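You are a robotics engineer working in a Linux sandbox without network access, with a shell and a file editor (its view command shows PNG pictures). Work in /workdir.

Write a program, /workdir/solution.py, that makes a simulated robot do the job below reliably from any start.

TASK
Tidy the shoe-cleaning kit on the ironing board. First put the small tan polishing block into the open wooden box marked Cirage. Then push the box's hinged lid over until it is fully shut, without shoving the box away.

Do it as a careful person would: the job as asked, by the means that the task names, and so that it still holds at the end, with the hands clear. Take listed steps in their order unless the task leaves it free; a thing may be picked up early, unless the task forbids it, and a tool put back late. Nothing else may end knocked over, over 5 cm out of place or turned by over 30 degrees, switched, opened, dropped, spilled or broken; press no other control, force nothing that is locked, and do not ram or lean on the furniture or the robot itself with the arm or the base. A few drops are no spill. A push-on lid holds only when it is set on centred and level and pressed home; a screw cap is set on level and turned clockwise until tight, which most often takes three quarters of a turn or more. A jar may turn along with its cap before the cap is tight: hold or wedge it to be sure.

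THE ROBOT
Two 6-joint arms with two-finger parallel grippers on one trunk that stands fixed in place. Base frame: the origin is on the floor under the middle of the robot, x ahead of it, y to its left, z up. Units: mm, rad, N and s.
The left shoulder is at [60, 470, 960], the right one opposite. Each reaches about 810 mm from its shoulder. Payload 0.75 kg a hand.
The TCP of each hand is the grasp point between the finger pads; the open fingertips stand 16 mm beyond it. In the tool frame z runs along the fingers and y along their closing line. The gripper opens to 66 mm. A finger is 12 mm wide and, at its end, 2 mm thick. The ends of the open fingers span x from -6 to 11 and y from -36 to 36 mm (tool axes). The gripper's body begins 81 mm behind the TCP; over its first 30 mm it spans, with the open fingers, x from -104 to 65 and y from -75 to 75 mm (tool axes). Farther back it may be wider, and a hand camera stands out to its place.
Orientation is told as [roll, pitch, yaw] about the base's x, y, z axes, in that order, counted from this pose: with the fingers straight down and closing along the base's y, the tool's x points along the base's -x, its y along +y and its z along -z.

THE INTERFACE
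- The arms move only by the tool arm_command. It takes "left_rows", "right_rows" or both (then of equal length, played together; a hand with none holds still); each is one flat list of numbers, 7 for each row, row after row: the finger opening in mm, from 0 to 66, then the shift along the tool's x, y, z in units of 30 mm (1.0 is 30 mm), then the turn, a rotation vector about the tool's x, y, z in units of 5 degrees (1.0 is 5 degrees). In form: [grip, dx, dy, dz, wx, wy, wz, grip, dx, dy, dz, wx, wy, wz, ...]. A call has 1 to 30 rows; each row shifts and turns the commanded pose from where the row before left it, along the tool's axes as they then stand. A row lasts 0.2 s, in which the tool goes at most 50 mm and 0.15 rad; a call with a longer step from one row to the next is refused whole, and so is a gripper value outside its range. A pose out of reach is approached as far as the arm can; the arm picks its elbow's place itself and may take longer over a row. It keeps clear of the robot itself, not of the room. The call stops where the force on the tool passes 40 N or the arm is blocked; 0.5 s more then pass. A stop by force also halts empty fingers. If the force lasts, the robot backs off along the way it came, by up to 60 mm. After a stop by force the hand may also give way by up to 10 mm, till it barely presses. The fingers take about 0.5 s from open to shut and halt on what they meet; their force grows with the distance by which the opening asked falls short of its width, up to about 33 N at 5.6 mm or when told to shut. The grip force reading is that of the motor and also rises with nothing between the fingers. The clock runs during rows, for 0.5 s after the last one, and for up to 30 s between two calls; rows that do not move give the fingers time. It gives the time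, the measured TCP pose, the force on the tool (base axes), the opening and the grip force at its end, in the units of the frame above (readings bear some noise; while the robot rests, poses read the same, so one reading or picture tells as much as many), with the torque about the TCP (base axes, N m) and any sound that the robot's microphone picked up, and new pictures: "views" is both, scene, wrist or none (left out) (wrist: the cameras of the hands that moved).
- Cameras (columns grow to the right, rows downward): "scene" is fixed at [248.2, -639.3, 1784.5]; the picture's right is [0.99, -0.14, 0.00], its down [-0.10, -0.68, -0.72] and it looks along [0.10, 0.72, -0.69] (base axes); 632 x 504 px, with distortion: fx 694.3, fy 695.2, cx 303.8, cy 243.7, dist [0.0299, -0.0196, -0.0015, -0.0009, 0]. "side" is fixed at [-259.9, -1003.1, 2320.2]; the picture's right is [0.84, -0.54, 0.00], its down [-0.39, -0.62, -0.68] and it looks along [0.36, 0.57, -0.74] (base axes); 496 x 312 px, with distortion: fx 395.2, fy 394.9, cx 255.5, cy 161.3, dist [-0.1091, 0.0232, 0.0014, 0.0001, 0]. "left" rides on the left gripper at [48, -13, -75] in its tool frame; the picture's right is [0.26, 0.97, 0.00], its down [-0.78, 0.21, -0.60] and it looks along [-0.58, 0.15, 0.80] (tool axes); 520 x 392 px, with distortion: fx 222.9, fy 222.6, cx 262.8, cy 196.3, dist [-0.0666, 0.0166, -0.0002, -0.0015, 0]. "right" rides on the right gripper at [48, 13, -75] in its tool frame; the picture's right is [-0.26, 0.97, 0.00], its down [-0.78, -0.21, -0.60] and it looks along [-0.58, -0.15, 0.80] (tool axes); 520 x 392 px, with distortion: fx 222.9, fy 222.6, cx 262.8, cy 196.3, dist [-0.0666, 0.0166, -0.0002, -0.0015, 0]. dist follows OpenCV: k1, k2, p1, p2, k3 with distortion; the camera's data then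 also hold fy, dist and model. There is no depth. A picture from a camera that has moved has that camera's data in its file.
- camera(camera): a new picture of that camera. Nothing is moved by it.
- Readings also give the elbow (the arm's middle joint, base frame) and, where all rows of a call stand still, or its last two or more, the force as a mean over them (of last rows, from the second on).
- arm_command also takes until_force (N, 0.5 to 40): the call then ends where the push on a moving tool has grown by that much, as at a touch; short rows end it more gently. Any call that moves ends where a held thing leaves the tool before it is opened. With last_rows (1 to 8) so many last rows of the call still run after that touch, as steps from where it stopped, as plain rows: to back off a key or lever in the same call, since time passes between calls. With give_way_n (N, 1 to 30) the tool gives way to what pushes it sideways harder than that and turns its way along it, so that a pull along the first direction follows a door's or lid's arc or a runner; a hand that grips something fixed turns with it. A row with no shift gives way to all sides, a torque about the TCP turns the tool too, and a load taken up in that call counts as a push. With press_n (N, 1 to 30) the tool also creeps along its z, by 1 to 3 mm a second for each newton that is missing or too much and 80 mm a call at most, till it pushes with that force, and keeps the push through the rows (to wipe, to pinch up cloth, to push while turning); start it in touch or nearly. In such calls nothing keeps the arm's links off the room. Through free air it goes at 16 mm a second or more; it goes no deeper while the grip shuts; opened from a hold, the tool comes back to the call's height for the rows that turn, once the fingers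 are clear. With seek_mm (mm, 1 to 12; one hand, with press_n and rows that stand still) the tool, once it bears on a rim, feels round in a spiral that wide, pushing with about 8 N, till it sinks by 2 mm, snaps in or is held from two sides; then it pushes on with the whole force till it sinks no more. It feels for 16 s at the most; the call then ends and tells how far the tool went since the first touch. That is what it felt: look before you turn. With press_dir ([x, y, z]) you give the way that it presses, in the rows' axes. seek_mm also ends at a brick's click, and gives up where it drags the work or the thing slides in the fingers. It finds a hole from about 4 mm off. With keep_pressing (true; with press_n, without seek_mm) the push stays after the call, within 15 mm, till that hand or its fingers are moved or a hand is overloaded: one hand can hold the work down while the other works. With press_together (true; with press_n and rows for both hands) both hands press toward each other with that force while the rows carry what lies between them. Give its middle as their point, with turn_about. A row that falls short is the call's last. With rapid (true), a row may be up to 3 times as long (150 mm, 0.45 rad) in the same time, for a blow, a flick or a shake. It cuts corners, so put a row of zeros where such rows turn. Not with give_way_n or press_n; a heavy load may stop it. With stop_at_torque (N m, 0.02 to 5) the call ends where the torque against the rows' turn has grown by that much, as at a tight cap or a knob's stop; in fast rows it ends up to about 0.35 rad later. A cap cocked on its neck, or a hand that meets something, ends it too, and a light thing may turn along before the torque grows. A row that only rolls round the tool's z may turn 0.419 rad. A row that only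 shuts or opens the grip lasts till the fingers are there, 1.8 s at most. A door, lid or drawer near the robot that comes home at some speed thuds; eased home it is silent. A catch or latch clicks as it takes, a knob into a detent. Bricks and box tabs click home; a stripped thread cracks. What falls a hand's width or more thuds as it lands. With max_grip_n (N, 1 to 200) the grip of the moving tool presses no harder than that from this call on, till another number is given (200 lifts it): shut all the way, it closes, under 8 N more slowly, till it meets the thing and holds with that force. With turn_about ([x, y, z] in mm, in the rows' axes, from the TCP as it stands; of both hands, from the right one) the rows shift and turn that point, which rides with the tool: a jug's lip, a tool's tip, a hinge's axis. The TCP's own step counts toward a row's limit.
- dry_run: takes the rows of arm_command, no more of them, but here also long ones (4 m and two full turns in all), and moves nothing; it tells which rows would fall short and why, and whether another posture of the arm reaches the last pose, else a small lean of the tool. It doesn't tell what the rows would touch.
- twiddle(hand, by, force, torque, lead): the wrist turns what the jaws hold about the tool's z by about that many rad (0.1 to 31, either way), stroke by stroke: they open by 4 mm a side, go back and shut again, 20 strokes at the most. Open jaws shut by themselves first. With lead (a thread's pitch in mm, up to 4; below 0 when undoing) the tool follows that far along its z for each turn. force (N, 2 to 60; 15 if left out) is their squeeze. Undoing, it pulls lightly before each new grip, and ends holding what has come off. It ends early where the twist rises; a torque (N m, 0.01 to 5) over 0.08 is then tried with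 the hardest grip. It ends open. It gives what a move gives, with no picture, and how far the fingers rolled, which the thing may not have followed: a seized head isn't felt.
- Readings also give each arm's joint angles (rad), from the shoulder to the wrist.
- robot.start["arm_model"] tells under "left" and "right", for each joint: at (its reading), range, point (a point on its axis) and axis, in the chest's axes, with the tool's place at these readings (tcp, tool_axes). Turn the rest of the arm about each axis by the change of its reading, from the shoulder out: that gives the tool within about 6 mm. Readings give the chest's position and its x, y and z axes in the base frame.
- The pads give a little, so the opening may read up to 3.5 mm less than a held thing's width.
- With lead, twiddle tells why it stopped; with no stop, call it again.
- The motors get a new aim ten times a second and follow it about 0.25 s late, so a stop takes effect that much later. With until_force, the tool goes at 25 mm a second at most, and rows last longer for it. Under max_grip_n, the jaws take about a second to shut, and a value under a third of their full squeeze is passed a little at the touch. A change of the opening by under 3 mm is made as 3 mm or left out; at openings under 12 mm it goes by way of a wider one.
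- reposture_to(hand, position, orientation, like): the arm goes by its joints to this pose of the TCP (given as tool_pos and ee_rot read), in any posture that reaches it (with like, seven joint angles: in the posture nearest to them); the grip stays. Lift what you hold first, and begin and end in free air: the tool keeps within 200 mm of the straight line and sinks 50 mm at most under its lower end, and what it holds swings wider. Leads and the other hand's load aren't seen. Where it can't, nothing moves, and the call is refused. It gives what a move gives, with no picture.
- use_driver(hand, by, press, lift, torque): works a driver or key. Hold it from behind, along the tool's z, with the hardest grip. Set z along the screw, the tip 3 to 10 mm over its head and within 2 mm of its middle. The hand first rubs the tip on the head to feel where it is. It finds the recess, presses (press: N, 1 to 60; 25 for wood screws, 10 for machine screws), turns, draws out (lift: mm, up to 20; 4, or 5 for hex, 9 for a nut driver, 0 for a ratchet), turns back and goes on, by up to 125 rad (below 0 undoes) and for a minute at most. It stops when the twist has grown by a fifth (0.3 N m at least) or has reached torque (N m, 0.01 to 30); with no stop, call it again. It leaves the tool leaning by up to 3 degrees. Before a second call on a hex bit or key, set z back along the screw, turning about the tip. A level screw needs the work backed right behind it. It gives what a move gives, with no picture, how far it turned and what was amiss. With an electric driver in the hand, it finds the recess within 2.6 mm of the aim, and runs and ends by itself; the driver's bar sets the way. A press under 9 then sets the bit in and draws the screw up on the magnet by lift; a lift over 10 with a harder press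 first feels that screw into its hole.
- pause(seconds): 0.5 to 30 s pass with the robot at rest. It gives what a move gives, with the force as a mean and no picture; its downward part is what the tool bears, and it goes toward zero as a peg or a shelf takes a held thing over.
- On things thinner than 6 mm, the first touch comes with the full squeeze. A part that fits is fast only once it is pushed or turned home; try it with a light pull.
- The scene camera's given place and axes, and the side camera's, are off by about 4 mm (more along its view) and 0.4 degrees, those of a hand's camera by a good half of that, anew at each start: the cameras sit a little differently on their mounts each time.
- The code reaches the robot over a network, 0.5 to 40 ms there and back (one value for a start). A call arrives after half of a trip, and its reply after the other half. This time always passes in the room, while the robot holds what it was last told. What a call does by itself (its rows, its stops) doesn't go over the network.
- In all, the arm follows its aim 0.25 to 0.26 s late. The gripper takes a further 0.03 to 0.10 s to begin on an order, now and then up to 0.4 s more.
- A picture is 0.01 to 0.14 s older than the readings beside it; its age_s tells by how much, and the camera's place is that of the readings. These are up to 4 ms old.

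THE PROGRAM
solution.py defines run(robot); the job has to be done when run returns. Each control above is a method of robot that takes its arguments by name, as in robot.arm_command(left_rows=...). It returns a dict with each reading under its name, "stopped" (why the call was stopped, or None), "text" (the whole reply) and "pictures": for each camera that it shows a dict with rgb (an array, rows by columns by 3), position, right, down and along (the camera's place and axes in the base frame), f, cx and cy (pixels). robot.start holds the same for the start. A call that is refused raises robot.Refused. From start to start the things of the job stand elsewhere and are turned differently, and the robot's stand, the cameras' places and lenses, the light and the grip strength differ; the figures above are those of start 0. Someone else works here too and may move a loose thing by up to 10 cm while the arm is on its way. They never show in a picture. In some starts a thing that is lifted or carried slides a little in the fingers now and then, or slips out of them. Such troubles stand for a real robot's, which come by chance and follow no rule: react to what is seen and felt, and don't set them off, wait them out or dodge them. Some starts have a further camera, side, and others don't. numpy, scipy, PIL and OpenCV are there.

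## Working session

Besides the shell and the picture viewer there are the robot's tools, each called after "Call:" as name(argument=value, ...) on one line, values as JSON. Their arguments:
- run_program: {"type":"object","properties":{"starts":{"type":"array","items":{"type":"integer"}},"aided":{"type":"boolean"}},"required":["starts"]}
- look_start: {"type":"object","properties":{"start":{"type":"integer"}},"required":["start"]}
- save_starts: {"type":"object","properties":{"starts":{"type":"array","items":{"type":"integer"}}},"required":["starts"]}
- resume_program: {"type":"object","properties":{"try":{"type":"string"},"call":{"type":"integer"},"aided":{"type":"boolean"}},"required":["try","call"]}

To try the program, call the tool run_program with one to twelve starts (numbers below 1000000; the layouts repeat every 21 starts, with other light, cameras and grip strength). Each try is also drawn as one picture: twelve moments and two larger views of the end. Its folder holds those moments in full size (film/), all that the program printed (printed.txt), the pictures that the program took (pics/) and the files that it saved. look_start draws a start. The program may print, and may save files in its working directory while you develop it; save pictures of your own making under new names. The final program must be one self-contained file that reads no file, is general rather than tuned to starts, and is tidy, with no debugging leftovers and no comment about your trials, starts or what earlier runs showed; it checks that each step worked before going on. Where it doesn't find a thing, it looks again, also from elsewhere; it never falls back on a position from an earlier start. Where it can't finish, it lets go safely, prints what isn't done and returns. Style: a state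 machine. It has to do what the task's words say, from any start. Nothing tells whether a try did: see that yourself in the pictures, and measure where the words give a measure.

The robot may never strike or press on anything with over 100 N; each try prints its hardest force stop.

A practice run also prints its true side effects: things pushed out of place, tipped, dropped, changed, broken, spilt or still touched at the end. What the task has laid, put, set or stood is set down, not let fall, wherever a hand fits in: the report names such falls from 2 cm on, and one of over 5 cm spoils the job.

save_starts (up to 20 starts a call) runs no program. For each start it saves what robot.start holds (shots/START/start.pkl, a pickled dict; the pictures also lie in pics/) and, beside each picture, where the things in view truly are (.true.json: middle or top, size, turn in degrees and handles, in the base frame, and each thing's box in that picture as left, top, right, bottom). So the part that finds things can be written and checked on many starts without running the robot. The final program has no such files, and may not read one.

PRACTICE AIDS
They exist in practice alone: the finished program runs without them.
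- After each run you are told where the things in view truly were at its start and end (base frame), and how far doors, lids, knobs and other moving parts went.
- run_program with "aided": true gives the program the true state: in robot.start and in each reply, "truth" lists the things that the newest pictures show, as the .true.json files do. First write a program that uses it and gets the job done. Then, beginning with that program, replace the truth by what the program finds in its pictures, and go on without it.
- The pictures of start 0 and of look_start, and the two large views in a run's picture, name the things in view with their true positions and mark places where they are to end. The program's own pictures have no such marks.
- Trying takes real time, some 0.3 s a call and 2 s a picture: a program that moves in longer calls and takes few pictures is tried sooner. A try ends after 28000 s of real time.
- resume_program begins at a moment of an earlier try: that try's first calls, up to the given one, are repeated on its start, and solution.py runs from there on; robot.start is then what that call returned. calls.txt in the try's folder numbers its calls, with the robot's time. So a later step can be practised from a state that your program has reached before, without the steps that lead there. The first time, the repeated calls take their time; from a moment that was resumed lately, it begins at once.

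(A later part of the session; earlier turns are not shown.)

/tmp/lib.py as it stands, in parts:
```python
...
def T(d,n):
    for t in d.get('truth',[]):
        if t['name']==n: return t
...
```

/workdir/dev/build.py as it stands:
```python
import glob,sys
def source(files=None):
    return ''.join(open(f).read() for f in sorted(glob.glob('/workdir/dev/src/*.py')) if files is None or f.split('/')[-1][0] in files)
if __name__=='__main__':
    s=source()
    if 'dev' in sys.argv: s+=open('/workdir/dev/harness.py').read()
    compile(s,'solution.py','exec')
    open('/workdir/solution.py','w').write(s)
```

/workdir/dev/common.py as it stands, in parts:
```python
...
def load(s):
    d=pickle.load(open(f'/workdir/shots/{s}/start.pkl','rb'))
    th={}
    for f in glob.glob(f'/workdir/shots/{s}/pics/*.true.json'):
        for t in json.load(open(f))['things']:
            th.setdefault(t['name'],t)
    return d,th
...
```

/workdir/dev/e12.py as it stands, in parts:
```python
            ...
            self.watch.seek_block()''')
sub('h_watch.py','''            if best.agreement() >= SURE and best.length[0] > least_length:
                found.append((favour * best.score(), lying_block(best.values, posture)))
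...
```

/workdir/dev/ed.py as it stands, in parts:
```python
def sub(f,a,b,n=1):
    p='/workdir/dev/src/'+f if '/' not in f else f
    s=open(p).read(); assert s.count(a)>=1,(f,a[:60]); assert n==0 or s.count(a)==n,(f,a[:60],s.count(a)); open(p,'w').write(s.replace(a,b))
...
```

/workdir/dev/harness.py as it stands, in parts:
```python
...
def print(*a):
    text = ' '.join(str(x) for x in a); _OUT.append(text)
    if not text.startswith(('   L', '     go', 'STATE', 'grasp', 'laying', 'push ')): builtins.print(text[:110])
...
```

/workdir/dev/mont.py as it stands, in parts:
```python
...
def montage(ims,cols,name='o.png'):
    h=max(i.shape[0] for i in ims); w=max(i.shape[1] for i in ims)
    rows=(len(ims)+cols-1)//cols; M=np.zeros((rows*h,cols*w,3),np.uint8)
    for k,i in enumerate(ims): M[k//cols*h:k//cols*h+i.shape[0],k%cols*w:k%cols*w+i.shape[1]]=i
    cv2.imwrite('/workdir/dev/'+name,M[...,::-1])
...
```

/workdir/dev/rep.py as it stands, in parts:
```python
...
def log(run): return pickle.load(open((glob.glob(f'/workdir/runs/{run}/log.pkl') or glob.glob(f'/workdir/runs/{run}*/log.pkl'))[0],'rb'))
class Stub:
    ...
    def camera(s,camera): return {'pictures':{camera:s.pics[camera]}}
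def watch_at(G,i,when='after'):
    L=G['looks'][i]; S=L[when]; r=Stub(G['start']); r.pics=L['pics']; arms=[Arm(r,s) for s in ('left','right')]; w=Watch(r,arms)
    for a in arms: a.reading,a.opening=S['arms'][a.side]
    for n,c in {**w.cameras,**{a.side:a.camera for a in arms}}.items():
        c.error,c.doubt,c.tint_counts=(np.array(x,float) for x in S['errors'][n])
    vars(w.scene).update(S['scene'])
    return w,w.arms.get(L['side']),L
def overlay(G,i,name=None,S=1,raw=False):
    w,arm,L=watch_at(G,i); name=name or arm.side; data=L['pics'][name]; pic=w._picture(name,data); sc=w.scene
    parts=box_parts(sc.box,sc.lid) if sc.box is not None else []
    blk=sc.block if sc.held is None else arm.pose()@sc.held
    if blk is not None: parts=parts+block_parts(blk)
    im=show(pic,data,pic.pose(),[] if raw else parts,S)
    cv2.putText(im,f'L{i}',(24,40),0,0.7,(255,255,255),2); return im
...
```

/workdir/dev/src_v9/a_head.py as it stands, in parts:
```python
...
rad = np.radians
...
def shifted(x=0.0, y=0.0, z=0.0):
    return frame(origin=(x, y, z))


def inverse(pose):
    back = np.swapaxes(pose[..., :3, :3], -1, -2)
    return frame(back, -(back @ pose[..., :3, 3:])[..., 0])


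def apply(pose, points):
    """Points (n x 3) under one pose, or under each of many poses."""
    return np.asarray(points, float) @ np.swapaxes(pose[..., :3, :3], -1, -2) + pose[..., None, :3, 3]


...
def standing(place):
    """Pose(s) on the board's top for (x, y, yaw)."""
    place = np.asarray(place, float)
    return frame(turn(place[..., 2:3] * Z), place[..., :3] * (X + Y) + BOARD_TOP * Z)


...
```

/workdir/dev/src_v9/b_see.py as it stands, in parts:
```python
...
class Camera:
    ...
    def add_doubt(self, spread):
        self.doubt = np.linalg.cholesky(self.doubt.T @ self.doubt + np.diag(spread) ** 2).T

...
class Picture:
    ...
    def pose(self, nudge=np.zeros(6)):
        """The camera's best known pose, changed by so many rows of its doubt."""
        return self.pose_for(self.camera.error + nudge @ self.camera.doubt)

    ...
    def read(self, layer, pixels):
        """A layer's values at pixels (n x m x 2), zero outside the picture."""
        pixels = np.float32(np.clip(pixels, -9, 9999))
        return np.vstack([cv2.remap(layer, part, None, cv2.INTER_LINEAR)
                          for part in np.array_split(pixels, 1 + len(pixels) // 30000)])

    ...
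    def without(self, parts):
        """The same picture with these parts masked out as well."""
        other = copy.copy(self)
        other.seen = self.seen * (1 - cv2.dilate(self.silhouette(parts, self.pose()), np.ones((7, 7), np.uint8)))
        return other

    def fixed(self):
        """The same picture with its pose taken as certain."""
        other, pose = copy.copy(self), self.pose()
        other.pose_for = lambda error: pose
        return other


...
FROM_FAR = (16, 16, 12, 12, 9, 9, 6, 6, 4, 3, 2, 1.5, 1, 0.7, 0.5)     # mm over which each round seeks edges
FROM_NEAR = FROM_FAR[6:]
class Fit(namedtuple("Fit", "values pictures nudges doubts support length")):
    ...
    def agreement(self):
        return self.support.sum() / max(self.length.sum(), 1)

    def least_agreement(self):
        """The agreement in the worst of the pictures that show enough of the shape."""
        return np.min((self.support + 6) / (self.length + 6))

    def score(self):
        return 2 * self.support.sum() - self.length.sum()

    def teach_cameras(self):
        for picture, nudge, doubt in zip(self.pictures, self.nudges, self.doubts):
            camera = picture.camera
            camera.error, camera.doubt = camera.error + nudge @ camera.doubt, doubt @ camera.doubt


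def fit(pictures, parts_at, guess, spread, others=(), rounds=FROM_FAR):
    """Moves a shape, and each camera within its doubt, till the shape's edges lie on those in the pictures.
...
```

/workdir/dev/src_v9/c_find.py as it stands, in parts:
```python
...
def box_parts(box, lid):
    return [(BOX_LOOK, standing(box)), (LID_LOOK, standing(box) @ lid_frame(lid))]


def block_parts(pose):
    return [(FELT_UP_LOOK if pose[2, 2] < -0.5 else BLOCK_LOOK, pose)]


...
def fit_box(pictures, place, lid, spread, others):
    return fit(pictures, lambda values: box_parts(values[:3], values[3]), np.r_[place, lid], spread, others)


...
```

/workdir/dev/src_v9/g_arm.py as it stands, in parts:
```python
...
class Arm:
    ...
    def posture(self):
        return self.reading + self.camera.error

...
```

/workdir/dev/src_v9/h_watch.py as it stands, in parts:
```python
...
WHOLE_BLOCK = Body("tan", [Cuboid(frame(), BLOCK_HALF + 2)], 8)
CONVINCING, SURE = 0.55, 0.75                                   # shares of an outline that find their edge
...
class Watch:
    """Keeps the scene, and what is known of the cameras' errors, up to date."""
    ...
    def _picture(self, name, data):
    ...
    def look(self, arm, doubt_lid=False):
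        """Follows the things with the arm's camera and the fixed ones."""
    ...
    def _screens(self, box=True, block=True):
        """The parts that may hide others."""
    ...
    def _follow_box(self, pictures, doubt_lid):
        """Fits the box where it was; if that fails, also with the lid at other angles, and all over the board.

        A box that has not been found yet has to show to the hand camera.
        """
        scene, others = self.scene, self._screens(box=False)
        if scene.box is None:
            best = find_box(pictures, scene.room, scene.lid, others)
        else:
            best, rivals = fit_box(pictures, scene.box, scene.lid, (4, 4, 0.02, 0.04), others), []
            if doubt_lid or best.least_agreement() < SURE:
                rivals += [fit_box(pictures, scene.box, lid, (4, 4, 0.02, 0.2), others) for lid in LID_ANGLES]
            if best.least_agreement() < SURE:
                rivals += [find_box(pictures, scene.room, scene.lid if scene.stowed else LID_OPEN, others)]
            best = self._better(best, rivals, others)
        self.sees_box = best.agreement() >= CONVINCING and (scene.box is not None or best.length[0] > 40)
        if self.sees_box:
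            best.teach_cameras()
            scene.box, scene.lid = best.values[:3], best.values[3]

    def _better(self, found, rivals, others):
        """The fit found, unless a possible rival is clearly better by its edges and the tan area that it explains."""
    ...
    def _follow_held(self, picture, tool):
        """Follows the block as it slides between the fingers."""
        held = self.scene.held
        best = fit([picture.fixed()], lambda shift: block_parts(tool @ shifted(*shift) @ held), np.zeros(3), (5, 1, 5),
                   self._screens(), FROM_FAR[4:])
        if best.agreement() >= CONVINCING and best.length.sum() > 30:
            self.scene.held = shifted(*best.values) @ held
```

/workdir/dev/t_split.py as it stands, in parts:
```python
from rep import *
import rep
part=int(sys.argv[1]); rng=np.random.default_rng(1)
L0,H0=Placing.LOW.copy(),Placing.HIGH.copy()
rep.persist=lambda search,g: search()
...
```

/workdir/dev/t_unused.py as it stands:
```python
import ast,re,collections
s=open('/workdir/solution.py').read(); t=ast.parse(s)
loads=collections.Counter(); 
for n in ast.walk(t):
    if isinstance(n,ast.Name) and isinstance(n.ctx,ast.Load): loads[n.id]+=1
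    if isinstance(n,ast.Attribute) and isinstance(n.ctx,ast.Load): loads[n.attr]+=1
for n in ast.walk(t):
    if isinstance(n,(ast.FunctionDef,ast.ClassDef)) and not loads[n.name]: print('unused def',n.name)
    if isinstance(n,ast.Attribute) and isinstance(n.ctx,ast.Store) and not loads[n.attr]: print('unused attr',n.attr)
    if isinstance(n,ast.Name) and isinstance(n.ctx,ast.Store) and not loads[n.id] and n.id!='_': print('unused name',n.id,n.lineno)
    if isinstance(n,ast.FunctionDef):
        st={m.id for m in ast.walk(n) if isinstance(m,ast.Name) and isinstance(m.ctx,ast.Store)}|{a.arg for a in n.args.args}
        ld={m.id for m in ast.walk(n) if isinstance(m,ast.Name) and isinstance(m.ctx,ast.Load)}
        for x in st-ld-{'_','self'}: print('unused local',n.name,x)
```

```bash
cd /workdir/dev; export OMP_NUM_THREADS=1; grep -n -A8 'def fit_box' src/c_find.py; cat t_rep2.py; cat > t_graze.py <<'EOF'
from rep import *
G=log('029_start2118')
def err(G,i,w,arm,box,nudge=None):
    L=G['looks'][i]; tr=L['truth']; b=tr['shoe polish box']; k=tr['felt polishing block']; tb=np.array([*b['centre'][:2],rad(b['yaw'])])
    tool=arm.model.tool(arm.posture()+(0 if nudge is None else nudge@arm.camera.doubt))
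    return apply(inverse(standing(box)),[(tool@w.scene.held)[:3,3]])[0]-apply(inverse(standing(tb)),[k['centre']])[0]
np.set_printoptions(precision=1,suppress=True)
for i in (12,13,14):
    w,arm,L=watch_at(G,i,'before'); sc=w.scene
    pics=[w._picture(n,L['pics'][n]).without([(WHOLE_BLOCK,arm.pose()@sc.held)]) for n in [arm.side,*w.cameras]]
    print(i,'before',err(G,i,w,arm,sc.box)); others=w._screens(box=False)
    for name,rounds in (('far',FROM_FAR),('4',FROM_FAR[4:]),('near',FROM_NEAR),('8',FROM_FAR[8:]),('10',FROM_FAR[10:])):
        for spread in ((4,4,.02,.04),(1,1,.005,.01)):
            f=fit(pics,lambda v:box_parts(v[:3],v[3]),np.r_[sc.box,sc.lid],spread,others,rounds)
            print('  ',name,spread[0],f.support,f.length,'score %.0f'%f.score(),'lid %.1f'%np.degrees(f.values[3]),err(G,i,w,arm,f.values[:3],f.nudges[0]))
EOF
python t_graze.py
```

```text
102:def fit_box(pictures, place, lid, spread, others):
103-    return fit(pictures, lambda values: box_parts(values[:3], values[3]), np.r_[place, lid], spread, others)
104-
105-
106-def find_box(pictures, room, lid, others):
107-    """Searches the board for the box with its lid at about this angle, giving each way it may face a chance."""
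108-    def fit_from(place):
109-        return fit_box(pictures, place, lid, (15, 15, 0.2, 0.05), others)
110-
# replay every logged look with the present code, against the truth.  args: part noside|side same|move
from rep import *
import os
part=int(sys.argv[1]); side=sys.argv[2]=='side'; mode=sys.argv[3]; rng=np.random.default_rng(part)
runs=[os.path.basename(p) for p in sorted(sum([glob.glob(f'/workdir/runs/{n}_*') for n in sys.argv[4].split(',')],[]))][::-1][part::2]
bad=n=ns=0; _f=find_box
def find_box(*a):
    global ns; ns+=1; return _f(*a)
for r in runs:
    if r=='017_start511': continue
    G=log(r)
    if side and 'side' not in G['start']['pictures']: continue
    if not side: G['start']['pictures'].pop('side',None)
    N=len(G['looks'])
    for i in range(1,N) if mode=='same' else rng.choice(np.arange(6,N-3),4,replace=False):
        if r=='023_start609' and i>15: continue
        w,arm,L=watch_at(G,i,'before'); sc=w.scene
        if 'shoe polish box' not in L['truth']: continue
        b=L['truth']['shoe polish box']; tb=np.array([*b['centre'][:2],rad(b['yaw'])]); tl=L['truth']['shoe polish box lid']['now']
        m=0
        if mode!='same': a=rng.uniform(0,7); m=rng.uniform(12,100); sc.box=sc.box+np.r_[m*np.array([np.cos(a),np.sin(a)]),rng.uniform(-.3,.3)*m/100]
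        before=sc.lid
        w.look(arm,doubt_lid=L['state']=='check_lid' or L['state']=='take_stock' and (sc.stowed or sc.is_shut_too_soon())); n+=1
        if sc.box is None: print(r,i,'not accepted yet'); continue
        good=L['after']['scene']['box']
        e=min(moved_by(standing(sc.box),standing(tb)),moved_by(standing(sc.box),standing(good)) if moved_by(standing(good),standing(tb))<30 else 999)
        if e>8 or not w.sees_box or abs(np.degrees(sc.lid)-tl)>9: bad+=1; print(r,i,L['state'],'moved %.0f err %.0f lid %.0f -> %.0f true %.0f'%(m,e,np.degrees(before),np.degrees(sc.lid),tl),w.sees_box,flush=True)
print(bad,'of',n,'searches',ns)
12 before [-0.8  2.3 -1.3]
   far 4 [23.8 66.  53.3] [67.2 69.3 56.7] score 93 lid 102.4 [-1.6 10.5 -1.4]
   far 1 [14.  66.7 49. ] [52.  70.1 52.2] score 85 lid 101.1 [-2.   5.4 -1.5]
   4 4 [14.2 67.2 46.4] [43.  70.6 49.4] score 93 lid 101.3 [-2.2  3.  -1.4]
   4 1 [14.2 66.8 49. ] [41.  70.1 52.2] score 97 lid 101.0 [-2.1  2.5 -1.4]
   near 4 [14.2 67.3 41. ] [41.  70.6 43.9] score 89 lid 101.3 [-2.3  2.4 -1.4]
   near 1 [14.2 66.7 48.5] [41.  70.1 51.7] score 96 lid 101.0 [-2.1  2.3 -1.4]
   8 4 [15.7 67.  40.4] [42.  70.6 43.5] score 90 lid 101.3 [-2.3  2.1 -1.5]
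   8 1 [14.2 66.7 47.7] [41.  70.1 50.8] score 95 lid 101.0 [-2.1  2.2 -1.4]
   10 4 [14.2 67.3 47.4] [41.  70.6 50.5] score 96 lid 101.2 [-2.2  2.5 -1.4]
   10 1 [14.2 66.8 48.7] [41.  70.1 51.9] score 96 lid 101.0 [-2.1  2.5 -1.4]
13 before [-0.6 10.3 -1.7]
   far 4 [19.  66.7 52.4] [44.  69.9 55.9] score 106 lid 101.8 [-0.5 10.4 -1.8]
   far 1 [17.9 66.6 53.3] [43.  69.8 56.8] score 106 lid 102.2 [-0.6 10.4 -1.9]
   4 4 [19.  66.7 52.4] [44.  69.9 55.9] score 106 lid 101.8 [-0.5 10.4 -1.8]
   4 1 [17.9 66.6 53.3] [43.  69.8 56.8] score 106 lid 102.2 [-0.6 10.4 -1.9]
   near 4 [17.3 66.7 53.4] [41.  69.9 57. ] score 107 lid 101.7 [-0.6 10.  -2. ]
   near 1 [17.3 66.6 53.6] [41.  69.8 57.1] score 107 lid 102.2 [-0.6 10.1 -2. ]
   8 4 [17.3 66.7 54.1] [38.  69.9 57.7] score 111 lid 101.7 [-0.8  9.2 -2.1]
   8 1 [17.3 66.6 54. ] [38.  69.8 57.5] score 110 lid 102.2 [-0.7  9.4 -2.1]
   10 4 [17.3 66.7 54.1] [38.  69.9 57.7] score 111 lid 101.7 [-0.8  9.3 -2.1]
   10 1 [17.3 66.6 54. ] [38.  69.8 57.5] score 110 lid 102.2 [-0.7  9.5 -2.1]
14 before [-1.  10.8 -1. ]
   far 4 [17.9 64.6 48.7] [46.  67.7 51.9] score 97 lid 101.9 [-0.8 13.4 -1.4]
   far 1 [16.9 64.7 49.3] [44.  67.8 52.5] score 98 lid 101.7 [-0.8 12.4 -1.4]
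   4 4 [17.9 64.6 48.7] [46.  67.7 51.9] score 97 lid 101.9 [-0.8 13.4 -1.4]
   4 1 [16.5 64.7 48.8] [43.  67.8 52. ] score 97 lid 101.7 [-0.8 12.  -1.5]
   near 4 [17.5 64.7 46.5] [44.  67.8 49.6] score 96 lid 101.8 [-0.7 12.7 -1.4]
   near 1 [16.4 64.7 48.8] [42.  67.8 52. ] score 98 lid 101.7 [-0.8 11.8 -1.5]
   8 4 [14.4 64.6 48.8] [38.  67.9 52.1] score 98 lid 101.4 [-0.9 10.1 -1.3]
   8 1 [14.7 64.6 49.2] [39.  67.8 52.5] score 98 lid 101.7 [-0.9 10.3 -1.3]
   10 4 [14.5 64.6 49.4] [38.  67.9 52.6] score 99 lid 101.4 [-1.  10.  -1.4]
   10 1 [14.4 64.6 48.8] [38.  67.8 52. ] score 98 lid 101.7 [-0.9 10.1 -1.4]
```

```bash
cd /workdir/dev; export OMP_NUM_THREADS=1; ls -d /workdir/runs/*/log.pkl | sed 's/.*runs.//; s/_.*//' | uniq -c | tr '\n' ' '; cat > t_chain.py <<'EOF'
# chained replay of the looks with the block in the hand, for variants of the box tracking
from rep import *
import os
part=int(sys.argv[1])
runs=[os.path.basename(os.path.dirname(p)) for p in sorted(sum([glob.glob(f'/workdir/runs/{n}_*/log.pkl') for n in sys.argv[2].split(',')],[]))][::-1][part::2]
def make(first):
    def _follow_box(self, pictures, doubt_lid):
        scene, others = self.scene, self._screens(box=False)
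        f=lambda rounds: fit(pictures,lambda v:box_parts(v[:3],v[3]),np.r_[scene.box,scene.lid],(4,4,.02,.04),others,rounds)
        best, rivals = f(FROM_FAR[first:]), []
        if best.least_agreement() < SURE and first: rivals += [f(FROM_FAR)]
        if rivals: best = self._better(best, rivals, others)
        self.sees_box = best.agreement() >= CONVINCING
        if self.sees_box:
            best.teach_cameras(); scene.box, scene.lid = best.values[:3], best.values[3]
    return _follow_box
res={}
for r in runs:
    if r in('017_start511','023_start609'): continue
    G=log(r); Ls=G['looks']
    if not all('shoe polish box' in L['truth'] for L in Ls[3:]): continue
    held=[i for i,L in enumerate(Ls) if L['before']['scene'].get('held') is not None]
    if not held: continue
    j=len(held)-1
    while j and held[j-1]==held[j]-1: j-=1
    idx=held[j:]; out={}
    for first in (0,4,6):
        Watch._follow_box=make(first); w,arm,_=watch_at(G,idx[0],'before'); E=[]
        for i in idx:
            L=Ls[i]; S=L['before']; w.robot.pics=L['pics']
            for a in w.arms.values(): a.reading,a.opening=S['arms'][a.side]
            if i>idx[0]:
                d0,d1=Ls[i-1]['after']['errors'][arm.side][1],S['errors'][arm.side][1]
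                arm.camera.add_doubt(np.sqrt(np.maximum(np.diag(d1.T@d1-d0.T@d0),0)))
            w.look(arm); sc=w.scene; tr=L['truth']; b=tr['shoe polish box']; k=tr.get('felt polishing block')
            if k is None or not 'centre' in k: continue
            tb=np.array([*b['centre'][:2],rad(b['yaw'])]); loc=apply(inverse(standing(tb)),[k['centre']])[0]
            e=apply(inverse(standing(sc.box)),[(arm.pose()@sc.held)[:3,3]])[0]-loc
            if abs(loc[0])<110 and abs(loc[1])<80: E.append(np.linalg.norm(e))
        out[first]=E
    res[r]=out; print(r,*['%d: mean %.1f max %.1f |'%(f,np.mean(E),np.max(E)) for f,E in out.items() if len(E)],flush=True)
pickle.dump(res,open(f'chain{part}.pkl','wb'))
EOF
(timeout 560 python t_chain.py 0 029,026,025,024,023,022,021 > a.txt 2>&1 & timeout 560 python t_chain.py 1 029,026,025,024,023,022,021 > b.txt 2>&1; wait); cat a.txt b.txt
```

```text
      1 003       1 004       6 005       1 006       8 007      12 008       4 009      12 010      12 011       2 012       3 013       3 014      10 015      12 017       5 022      11 023      10 024       4 025       6 026       1 029 029_start2118 0: mean 11.7 max 16.5 | 4: mean 7.2 max 10.2 | 6: mean 6.5 max 9.3 |
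026_start734 0: mean 5.6 max 9.4 | 4: mean 6.3 max 10.2 | 6: mean 5.0 max 9.5 |
026_start713 0: mean 7.1 max 10.9 | 4: mean 7.0 max 11.2 | 6: mean 6.8 max 11.2 |
026_start650 0: mean 6.8 max 9.8 | 4: mean 6.8 max 9.8 | 6: mean 6.8 max 9.8 |
025_start671 0: mean 4.6 max 9.1 | 4: mean 3.7 max 5.7 | 6: mean 3.2 max 5.4 |
025_start629 0: mean 2.7 max 4.3 | 4: mean 2.7 max 4.4 | 6: mean 2.6 max 4.3 |
024_start650 0: mean 1.8 max 4.1 | 4: mean 1.8 max 4.1 | 6: mean 1.7 max 4.1 |
024_start640 0: mean 4.3 max 7.2 | 4: mean 4.3 max 7.2 | 6: mean 4.3 max 7.2 |
024_start622 0: mean 2.6 max 3.1 | 4: mean 2.6 max 3.1 | 6: mean 2.6 max 3.1 |
024_start609 0: mean 3.6 max 5.3 | 4: mean 2.5 max 3.3 | 6: mean 1.8 max 2.8 |
023_start616 0: mean 2.2 max 3.1 | 4: mean 2.3 max 3.1 | 6: mean 2.6 max 3.4 |
023_start614 0: mean 2.3 max 3.0 | 4: mean 2.7 max 3.5 | 6: mean 2.6 max 3.4 |
023_start612 0: mean 3.9 max 5.4 | 4: mean 4.0 max 5.5 | 6: mean 4.0 max 5.5 |
023_start610 0: mean 9.7 max 10.0 | 4: mean 9.7 max 10.0 | 6: mean 9.7 max 10.0 |
023_start608 0: mean 3.9 max 7.2 | 4: mean 3.8 max 6.4 | 6: mean 3.8 max 6.5 |
022_start511 0: mean 2.4 max 3.0 | 4: mean 2.4 max 3.0 | 6: mean 2.4 max 3.0 |
022_start1021 0: mean 2.5 max 3.4 | 4: mean 2.5 max 3.4 | 6: mean 2.4 max 3.4 |
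022_start1001 0: mean 2.4 max 3.6 | 4: mean 2.4 max 3.6 | 6: mean 2.3 max 3.6 |
026_start735 0: mean 3.6 max 6.1 | 4: mean 3.6 max 6.1 | 6: mean 2.9 max 4.0 |
026_start714 0: mean 2.3 max 3.3 | 4: mean 2.3 max 3.3 | 6: mean 2.3 max 3.2 |
026_start692 0: mean 2.8 max 5.3 | 4: mean 2.8 max 5.0 | 6: mean 2.8 max 5.0 |
025_start692 0: mean 4.4 max 7.6 | 4: mean 4.4 max 7.6 | 6: mean 4.8 max 7.6 |
025_start650 0: mean 3.8 max 4.8 | 4: mean 3.8 max 4.8 | 6: mean 3.8 max 4.8 |
024_start651 0: mean 3.6 max 5.1 | 4: mean 3.6 max 5.1 | 6: mean 2.9 max 3.8 |
024_start643 0: mean 1.9 max 2.7 | 4: mean 1.9 max 2.7 | 6: mean 1.9 max 2.7 |
024_start630 0: mean 3.0 max 4.3 | 4: mean 3.0 max 4.3 | 6: mean 3.0 max 4.3 |
024_start623 0: mean 1.7 max 2.4 | 4: mean 1.7 max 2.4 | 6: mean 1.7 max 2.4 |
024_start619 0: mean 5.5 max 8.5 | 4: mean 5.5 max 8.5 | 6: mean 5.5 max 8.5 |
023_start617 0: mean 2.1 max 2.8 | 4: mean 2.1 max 2.8 | 6: mean 1.8 max 2.3 |
023_start615 0: mean 3.3 max 4.5 | 4: mean 3.3 max 4.5 | 6: mean 3.5 max 5.3 |
023_start613 0: mean 2.5 max 3.8 | 4: mean 2.5 max 3.8 | 6: mean 2.5 max 3.8 |
023_start611 0: mean 2.6 max 3.9 | 4: mean 2.6 max 3.9 | 6: mean 2.7 max 4.0 |
023_start1043 0: mean 4.5 max 5.7 | 4: mean 4.4 max 5.6 | 6: mean 4.4 max 5.6 |
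022_start1036 0: mean 2.9 max 3.8 | 4: mean 2.9 max 3.8 | 6: mean 2.9 max 3.5 |
022_start1015 0: mean 3.4 max 4.7 | 4: mean 3.7 max 4.7 | 6: mean 3.9 max 4.8 |
```

```bash
cd /workdir/dev; export OMP_NUM_THREADS=1; (timeout 560 python t_chain.py 0 017,015,011,010 > a.txt 2>&1 & timeout 560 python t_chain.py 1 017,015,011,010 > b.txt 2>&1; wait); python - <<'EOF'
import pickle,numpy as np
R={**pickle.load(open('chain0.pkl','rb')),**pickle.load(open('chain1.pkl','rb'))}
print(len(R))
for f in (0,4,6):
    E=np.concatenate([o[f] for o in R.values()]); print(f,len(E),'mean %.2f p90 %.1f p99 %.1f'%(E.mean(),*np.percentile(E,[90,99])))
for r,o in R.items():
    if len(o[0]) and abs(max(o[0])-max(o[6]))>1: print(r,*['%.1f'%max(o[f]) for f in (0,4,6)])
EOF
tail -n 2 a.txt b.txt | cut -c1-150; for r in 026_start713 026_start650; do sed -n '/STATE take_block/,/STATE release/p' /workdir/runs/$r/dev.txt | grep -v ' go ' | cut -c4-170 | tail -14; done
```

```text
43
0 265 mean 2.95 p90 4.7 p99 9.7
4 265 mean 2.80 p90 4.6 p99 5.8
6 265 mean 2.76 p90 4.5 p99 5.8
017_start501 6.1 5.4 4.8
011_start208 4.4 3.5 3.2
010_start123 15.5 5.8 4.3
==> a.txt <==
010_start114 0: mean 2.5 max 2.9 | 4: mean 2.5 max 2.8 | 6: mean 2.5 max 2.8 |
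010_start112 0: mean 2.3 max 3.1 | 4: mean 2.3 max 3.1 | 6: mean 2.3 max 3.1 |

==> b.txt <==
010_start113 0: mean 2.9 max 3.5 | 4: mean 2.9 max 3.5 | 6: mean 2.9 max 3.5 |
010_start111 0: mean 2.5 max 4.5 | 4: mean 2.5 max 4.5 | 6: mean 2.5 max 4.5 |
L14 c43 t160 box[36:44/50:55] lid 100 eB [ 7.  -1.6  0.9] tl 100 eK [0.6 1.5 0.2] tilt 35/35 held [-3.  -2.   8.7] w 49.1 d 1.6 F 15
L15 c46 t164 box[9:12/48:52] lid 102 eB [6.9 0.9 0.5] tl 100 eK [-0.9  3.1 -0.3] tilt 37/37 held [-1.6 -2.3  8.8] w 49.1 d 4.3 F 15
L16 c49 t166 box[33:35/56:59] lid 102 eB [6.4 1.4 0.3] tl 100 eK [3.9 6.6 3. ] tilt 42/42 held [ 1.7 -0.   4.4] w 49.1 d 1.5 F 31
L17 c52 t168 box[46:48/57:62] lid 101 eB [6.2 1.1 0. ] tl 100 eK [5.2 7.7 4.2] tilt 43/43 held [3.4 0.6 2.7] w 49.1 d 0.4 F 29
ing 30 [-35.7  -7.2  -0.    0.1   0.5   1.1  16.2  14.1   0.1   0.2]
TE lower_block
L18 c55 t171 box[19:21/58:65] lid 101 eB [6.2 1.1 0.6] tl 100 eK [6.1 8.6 3.1] tilt 40/40 held [3.4 0.6 2.7] w 49.1 d 1.3 F 33
L19 c58 t174 box[19:20/63:66] lid 101 eB [5.4 1.1 0.1] tl 100 eK [5.3 8.2 3.4] tilt 35/35 held [3.4 0.6 2.7] w 49.1 d 0.6 F 23
er_block: the arm stopped: stopped in row 8 (left hand): the force on the tool passed its limit at 40 N (the readings are from after the stop); the commanded pose is n
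TE take_stock
L20 c62 t179 box[4:4/73:78] lid 101 eB [ 5.7  1.2 -0.1] tl 100 eK [5.5 6.5 1.8] tilt 31/30 held [3.4 0.6 2.7] w 49.1 d 0.2 F 28
TE decide
TE resume_lowering
TE release_block
L18 c55 t178 box[14:15/173:180] lid 100 eB [-0.1 -7.2  0. ] tl 100 eK [ 0.5 -0.2  5.2] tilt 52/54 held [ 3.4  0.6 14.4] w 48.9 d 1.2 F 25
L19 c58 t182 box[68:72/152:158] lid 100 eB [ 0.2 -7.6  0. ] tl 100 eK [ 1.2 -2.3  3.6] tilt 44/46 held [ 3.6  0.6 14.6] w 48.9 d 1.9 F 28
L20 c61 t186 box[13:13/143:148] lid 99 eB [-0.1 -7.8  0.2] tl 100 eK [ 2.4 -5.4  2.3] tilt 47/49 held [ 3.5  0.7 15. ] w 48.9 d 1.5 F 33
L21 c64 t189 box[15:16/139:144] lid 99 eB [-0.1 -7.2  0.3] tl 100 eK [ 2.3 -2.4  1.8] tilt 52/54 held [ 5.3  1.  15.4] w 48.9 d 4.1 F 34
L22 c67 t193 box[26:27/92:96] lid 99 eB [ 0.3 -7.6  0.3] tl 100 eK [ 1.2 -2.4 -0.6] tilt 42/44 held [ 3.9  0.3 14.7] w 48.9 d 3.5 F 39
L23 c70 t196 box[10:10/96:99] lid 98 eB [ 0.3 -8.1  0. ] tl 100 eK [ 1.6 -0.9  0.7] tilt 36/37 held [ 4.1  0.8 13.8] w 48.9 d 1.5 F 17
L24 c73 t200 box[39:42/77:82] lid 98 eB [ 0.5 -7.4 -0.3] tl 100 eK [5.4 2.8 4.6] tilt 42/41 held [7.8 1.4 9.3] w 48.9 d 2.3 F 5
L25 c76 t202 box[36:38/78:82] lid 98 eB [ 0.6 -7.2 -0.3] tl 100 eK [6.9 4.6 3.7] tilt 43/42 held [10.   2.   7.5] w 48.9 d 1.5 F 30
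ing 26 [-40.   -3.7  -0.1   0.1   0.6   1.1  19.9   9.6   0.1   0.1]
TE lower_block
L26 c79 t204 box[7:8/82:85] lid 100 eB [ 0.7 -6.4  0.2] tl 100 eK [6.  6.  4.9] tilt 42/41 held [10.   2.   7.5] w 48.9 d 2.3 F 12
L27 c83 t208 box[21:22/84:87] lid 101 eB [ 0.9 -5.5  0.5] tl 100 eK [6.  6.7 3.3] tilt 37/37 held [10.   2.   7.5] w 48.9 d 1.7 F 31
L28 c86 t211 box[7:8/82:85] lid 100 eB [ 0.9 -5.3  0.3] tl 100 eK [5.5 5.6 3.9] tilt 34/34 held [10.   2.   7.5] w 48.9 d 1.0 F 7
TE release_block
```

```bash
cd /workdir/dev; python - <<'EOF'
from rep import *
G=log('026_start650'); H=log('026_start713')
montage([overlay(G,i) for i in (23,24,25)]+[overlay(H,i) for i in (15,16,17)],3)
EOF
```

```text
(no output)
```

View /workdir/dev/o.png

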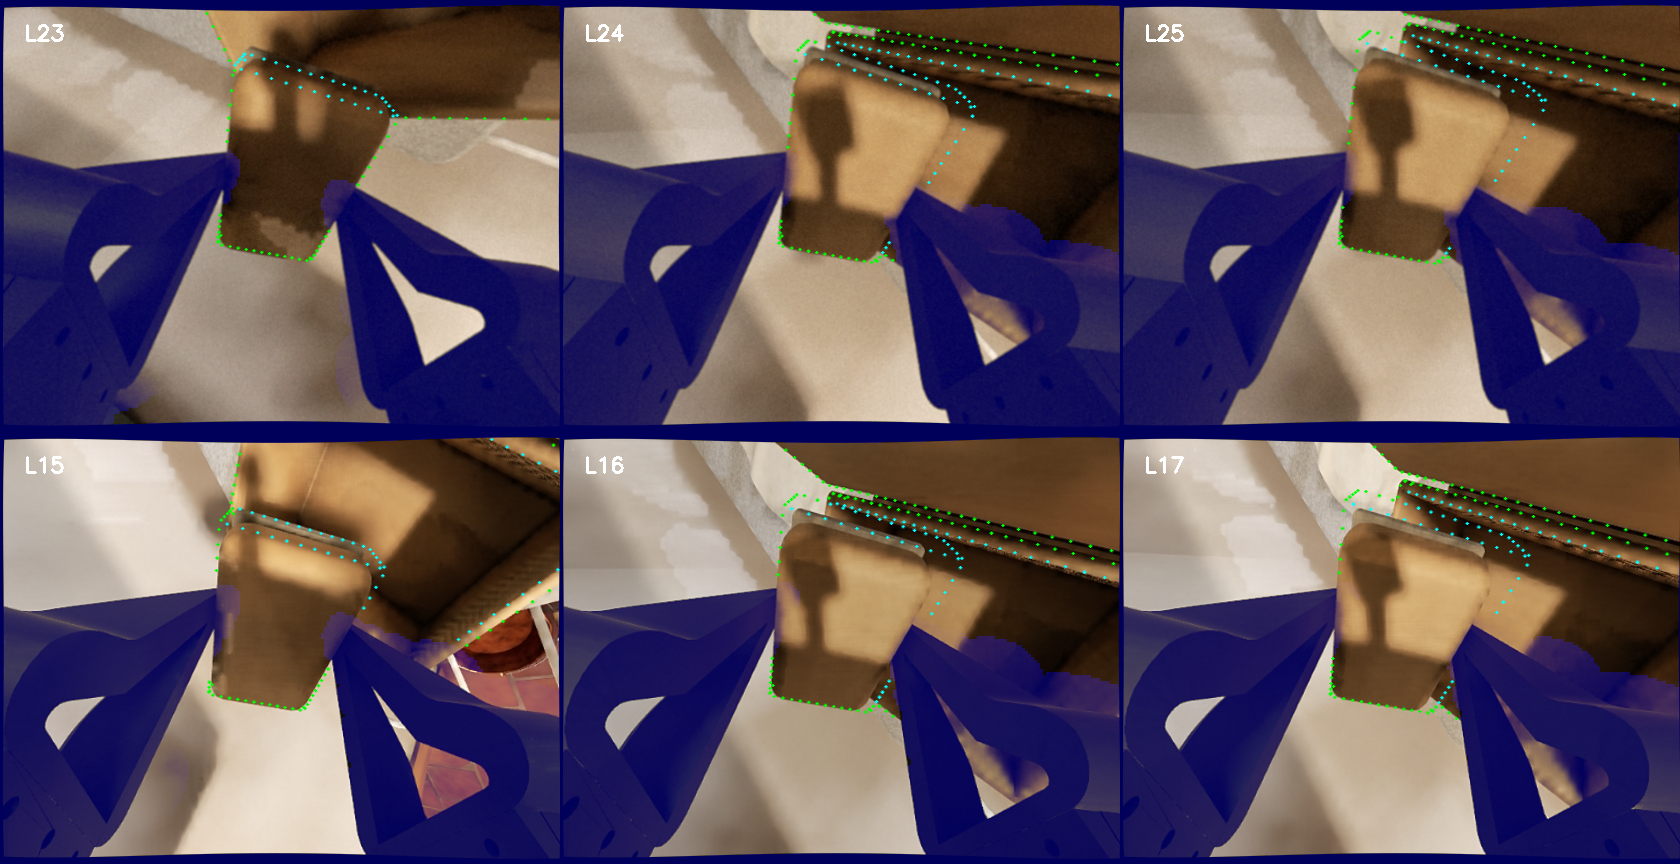

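```bash
cd /workdir/dev; export OMP_NUM_THREADS=1; python - <<'EOF'
s=open('t_chain.py').read()
s=s.replace("res={}\n",'''def make_held(first,least,light):
    def _follow_held(self, picture, tool):
        held = self.scene.held; p=picture.fixed()
        if not light: p.layers={**p.layers,'light':0*p.layers['light']}
        best = fit([p], lambda shift: block_parts(tool @ shifted(*shift) @ held), np.zeros(3), (5, 1, 5), self._screens(), FROM_FAR[first:])
        if best.agreement() >= CONVINCING and best.length.sum() > least: self.scene.held = shifted(*best.values) @ held
    return _follow_held
V=[(4,30,1),(4,30,0),(6,30,1),(6,30,0),(4,45,1),(8,30,1)]
res={}
''').replace("for first in (0,4,6):\n        Watch._follow_box=make(first);","for first in V:\n        Watch._follow_box=make(6); Watch._follow_held=make_held(*first);").replace("'%d: mean %.1f max %.1f |'%(f,np.mean(E),np.max(E))","'%.1f/%.1f'%(np.mean(E),np.max(E))").replace("chain{part}","chainh{part}")
open('t_chainh.py','w').write(s)
EOF
(python t_chainh.py 0 029,026,025,024,023,022,017,015,011,010,008 > a.txt 2>&1 & python t_chainh.py 1 029,026,025,024,023,022,017,015,011,010,008 > b.txt 2>&1; wait); python - <<'EOF'
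import pickle,numpy as np
R={**pickle.load(open('chainh0.pkl','rb')),**pickle.load(open('chainh1.pkl','rb'))}
print(len(R)); V=list(next(iter(R.values())))
for f in V:
    E=np.concatenate([o[f] for o in R.values()]); print(f,len(E),'mean %.2f p90 %.1f p99 %.1f'%(E.mean(),*np.percentile(E,[90,99])))
for r,o in R.items():
    if len(o[V[0]]) and np.ptp([max(o[f]) for f in V])>2: print(r,*['%.1f'%max(o[f]) for f in V])
EOF
```

```text
Still running in the background as job /tmp/bash_jobs.1000/e341747e2a6b (pid 11128).
```

```bash
cat /tmp/bash_jobs.1000/e341747e2a6b/stdout /tmp/bash_jobs.1000/e341747e2a6b/stderr
```

```text
90
(4, 30, 1) 580 mean 3.12 p90 5.1 p99 9.7
(4, 30, 0) 580 mean 3.56 p90 5.5 p99 9.2
(6, 30, 1) 580 mean 3.03 p90 4.9 p99 9.3
(6, 30, 0) 580 mean 3.56 p90 5.5 p99 9.2
(4, 45, 1) 580 mean 3.26 p90 5.5 p99 9.5
(8, 30, 1) 580 mean 3.06 p90 5.0 p99 9.3
026_start713 11.2 6.3 3.5 6.3 5.9 3.3
026_start650 9.8 6.3 6.3 6.3 6.3 6.3
023_start616 3.4 3.6 3.4 3.6 5.6 3.4
022_start1021 3.4 5.6 3.4 5.6 3.7 3.4
017_start508 4.7 8.1 4.8 8.1 4.2 6.6
017_start504 5.1 6.9 5.1 6.9 4.5 5.1
011_start206 3.5 7.3 3.5 7.3 3.3 3.5
011_start204 3.5 5.7 3.5 5.7 4.8 3.5
008_start106 5.1 6.4 5.1 6.4 4.0 5.1
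025_start650 4.8 6.9 4.8 6.9 1.5 4.7
024_start651 3.8 4.3 3.8 4.3 6.4 3.8
023_start615 5.3 5.3 5.3 5.3 7.3 5.3
023_start613 3.8 7.2 3.8 7.2 3.6 3.8
023_start611 4.0 3.9 4.0 3.9 7.0 4.0
017_start505 4.5 4.6 4.5 4.6 2.0 4.5
017_start503 5.5 5.5 5.5 5.5 9.6 5.4
015_start335 2.9 5.4 2.9 5.4 2.9 2.9
015_start307 2.4 4.5 2.4 4.5 2.2 2.4
008_start107 5.8 6.7 5.8 6.7 3.3 5.8
008_start105 3.6 3.9 3.6 3.9 7.4 3.6
```

```bash
cd /workdir/dev; export OMP_NUM_THREADS=1; cat > e14.py <<'EOF'
from ed import *
sub('c_find.py','''def fit_box(pictures, place, lid, spread, others):
    return fit(pictures, lambda values: box_parts(values[:3], values[3]), np.r_[place, lid], spread, others)
''','''def fit_box(pictures, place, lid, spread, others, rounds=FROM_FAR):
    return fit(pictures, lambda values: box_parts(values[:3], values[3]), np.r_[place, lid], spread, others, rounds)
''')
sub('h_watch.py','''            best, rivals = fit_box(pictures, scene.box, scene.lid, (4, 4, 0.02, 0.04), others), []
''','''            rounds = FROM_FAR if scene.held is None else FROM_NEAR
            best, rivals = fit_box(pictures, scene.box, scene.lid, (4, 4, 0.02, 0.04), others, rounds), []
''')
sub('h_watch.py','''self._screens(), FROM_FAR[4:])''','''self._screens(), FROM_NEAR)''')
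EOF
python e14.py; awk 'length>120' src/*.py
python - <<'EOF'
s=open('t_chain.py').read()
s=s.replace("for first in (0,4,6):\n        Watch._follow_box=make(first);","for first in (6,):\n       ").replace("chain{part}","chainr{part}")
open('t_chainr.py','w').write(s)
s=open('t_rep2.py').read()
s=s.replace("rng.choice(np.arange(6,N-3),4,replace=False)","rng.choice([k for k,L in enumerate(G['looks']) if L['before']['scene'].get('held') is not None],4)").replace("m=rng.uniform(12,100)","m=rng.choice([rng.uniform(5,25),rng.uniform(25,100)])")
open('t_rep3.py','w').write(s)
EOF
(timeout 270 python t_chainr.py 0 029,026,025,024 > a.txt 2>&1 & timeout 270 python t_chainr.py 1 029,026,025,024 > b.txt 2>&1; wait); cat a.txt b.txt | tr '\n' ' '; echo
(timeout 290 python t_rep3.py 0 noside move 026,025,023 > a.txt 2>&1 & timeout 290 python t_rep3.py 1 noside move 026,025,023 > b.txt 2>&1; wait); cat a.txt b.txt
```

```text
029_start2118 6: mean 6.5 max 9.3 | 026_start734 6: mean 5.1 max 9.5 | 026_start713 6: mean 2.4 max 3.5 | 026_start650 6: mean 4.4 max 6.3 | 025_start671 6: mean 3.2 max 5.4 | 025_start629 6: mean 2.6 max 4.3 | 024_start650 6: mean 1.7 max 4.1 | 024_start640 6: mean 4.3 max 7.2 | 024_start622 6: mean 2.6 max 3.1 | 024_start609 6: mean 1.8 max 2.8 | 026_start735 6: mean 2.9 max 4.0 | 026_start714 6: mean 2.3 max 3.2 | 026_start692 6: mean 2.8 max 5.0 | 025_start692 6: mean 4.8 max 7.6 | 025_start650 6: mean 3.8 max 4.8 | 024_start651 6: mean 2.9 max 3.8 | 024_start643 6: mean 1.9 max 2.7 | 024_start630 6: mean 3.0 max 4.3 | 024_start623 6: mean 1.7 max 2.4 | 024_start619 6: mean 5.5 max 8.5 | 
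026_start735 13 carry_block moved 28 err 16 lid 99 -> 100 true 100 True
026_start692 11 carry_block moved 21 err 4 lid 101 -> -6 true 100 True
2 of 41 searches 0
0 of 40 searches 0
```

```bash
cd /workdir/dev; export OMP_NUM_THREADS=1; python - <<'EOF'
s=open('t_rep3.py').read()
s=s.replace("bad=n=ns=0;","import rep\nif len(sys.argv)>5: rep.FROM_NEAR=rep.FROM_FAR\nbad=n=ns=0;").replace("[::-1][part::2]","[::-1]").replace("default_rng(part)","default_rng(5)").replace("is not None],4)","is not None],5)")
open('t_rep3.py','w').write(s)
EOF
(timeout 570 python t_rep3.py 0 noside move 026,025,024,023,022 > a.txt 2>&1 & timeout 570 python t_rep3.py 0 noside move 026,025,024,023,022 old > b.txt 2>&1; wait); echo new; cat a.txt; echo old; cat b.txt
```

```text
new
026_start735 13 carry_block moved 23 err 45 lid 99 -> 94 true 100 True
026_start714 17 lower_block moved 33 err 20 lid 100 -> 92 true 100 True
Traceback (most recent call last):
  File "/workdir/dev/t_rep3.py", line 17, in <module>
    for i in range(1,N) if mode=='same' else rng.choice([k for k,L in enumerate(G['looks']) if L['before']['scene'].get('held') is not None],5):
                                             ~~~~~~~~~~^^^^^^^^^^^^^^^^^^^^^^^^^^^^^^^^^^^^^^^^^^^^^^^^^^^^^^^^^^^^^^^^^^^^^^^^^^^^^^^^^^^^^^^^
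  File "numpy/random/_generator.pyx", line 869, in numpy.random._generator.Generator.choice
ValueError: a cannot be empty unless no samples are taken
old
026_start735 13 carry_block moved 23 err 45 lid 99 -> 94 true 100 True
Traceback (most recent call last):
  File "/workdir/dev/t_rep3.py", line 17, in <module>
    for i in range(1,N) if mode=='same' else rng.choice([k for k,L in enumerate(G['looks']) if L['before']['scene'].get('held') is not None],5):
                                             ~~~~~~~~~~^^^^^^^^^^^^^^^^^^^^^^^^^^^^^^^^^^^^^^^^^^^^^^^^^^^^^^^^^^^^^^^^^^^^^^^^^^^^^^^^^^^^^^^^
  File "numpy/random/_generator.pyx", line 869, in numpy.random._generator.Generator.choice
ValueError: a cannot be empty unless no samples are taken
```

```bash
cd /workdir/dev; cp -r src src_v10; python build.py; python t_unused.py | grep -v __init__; awk 'length>120' ../solution.py; md5sum ../solution.py; cp ../solution.py final_v3.py
```

```text
7c13a902f3e3c2f56ca33b7e20c7f20a  ../solution.py
```

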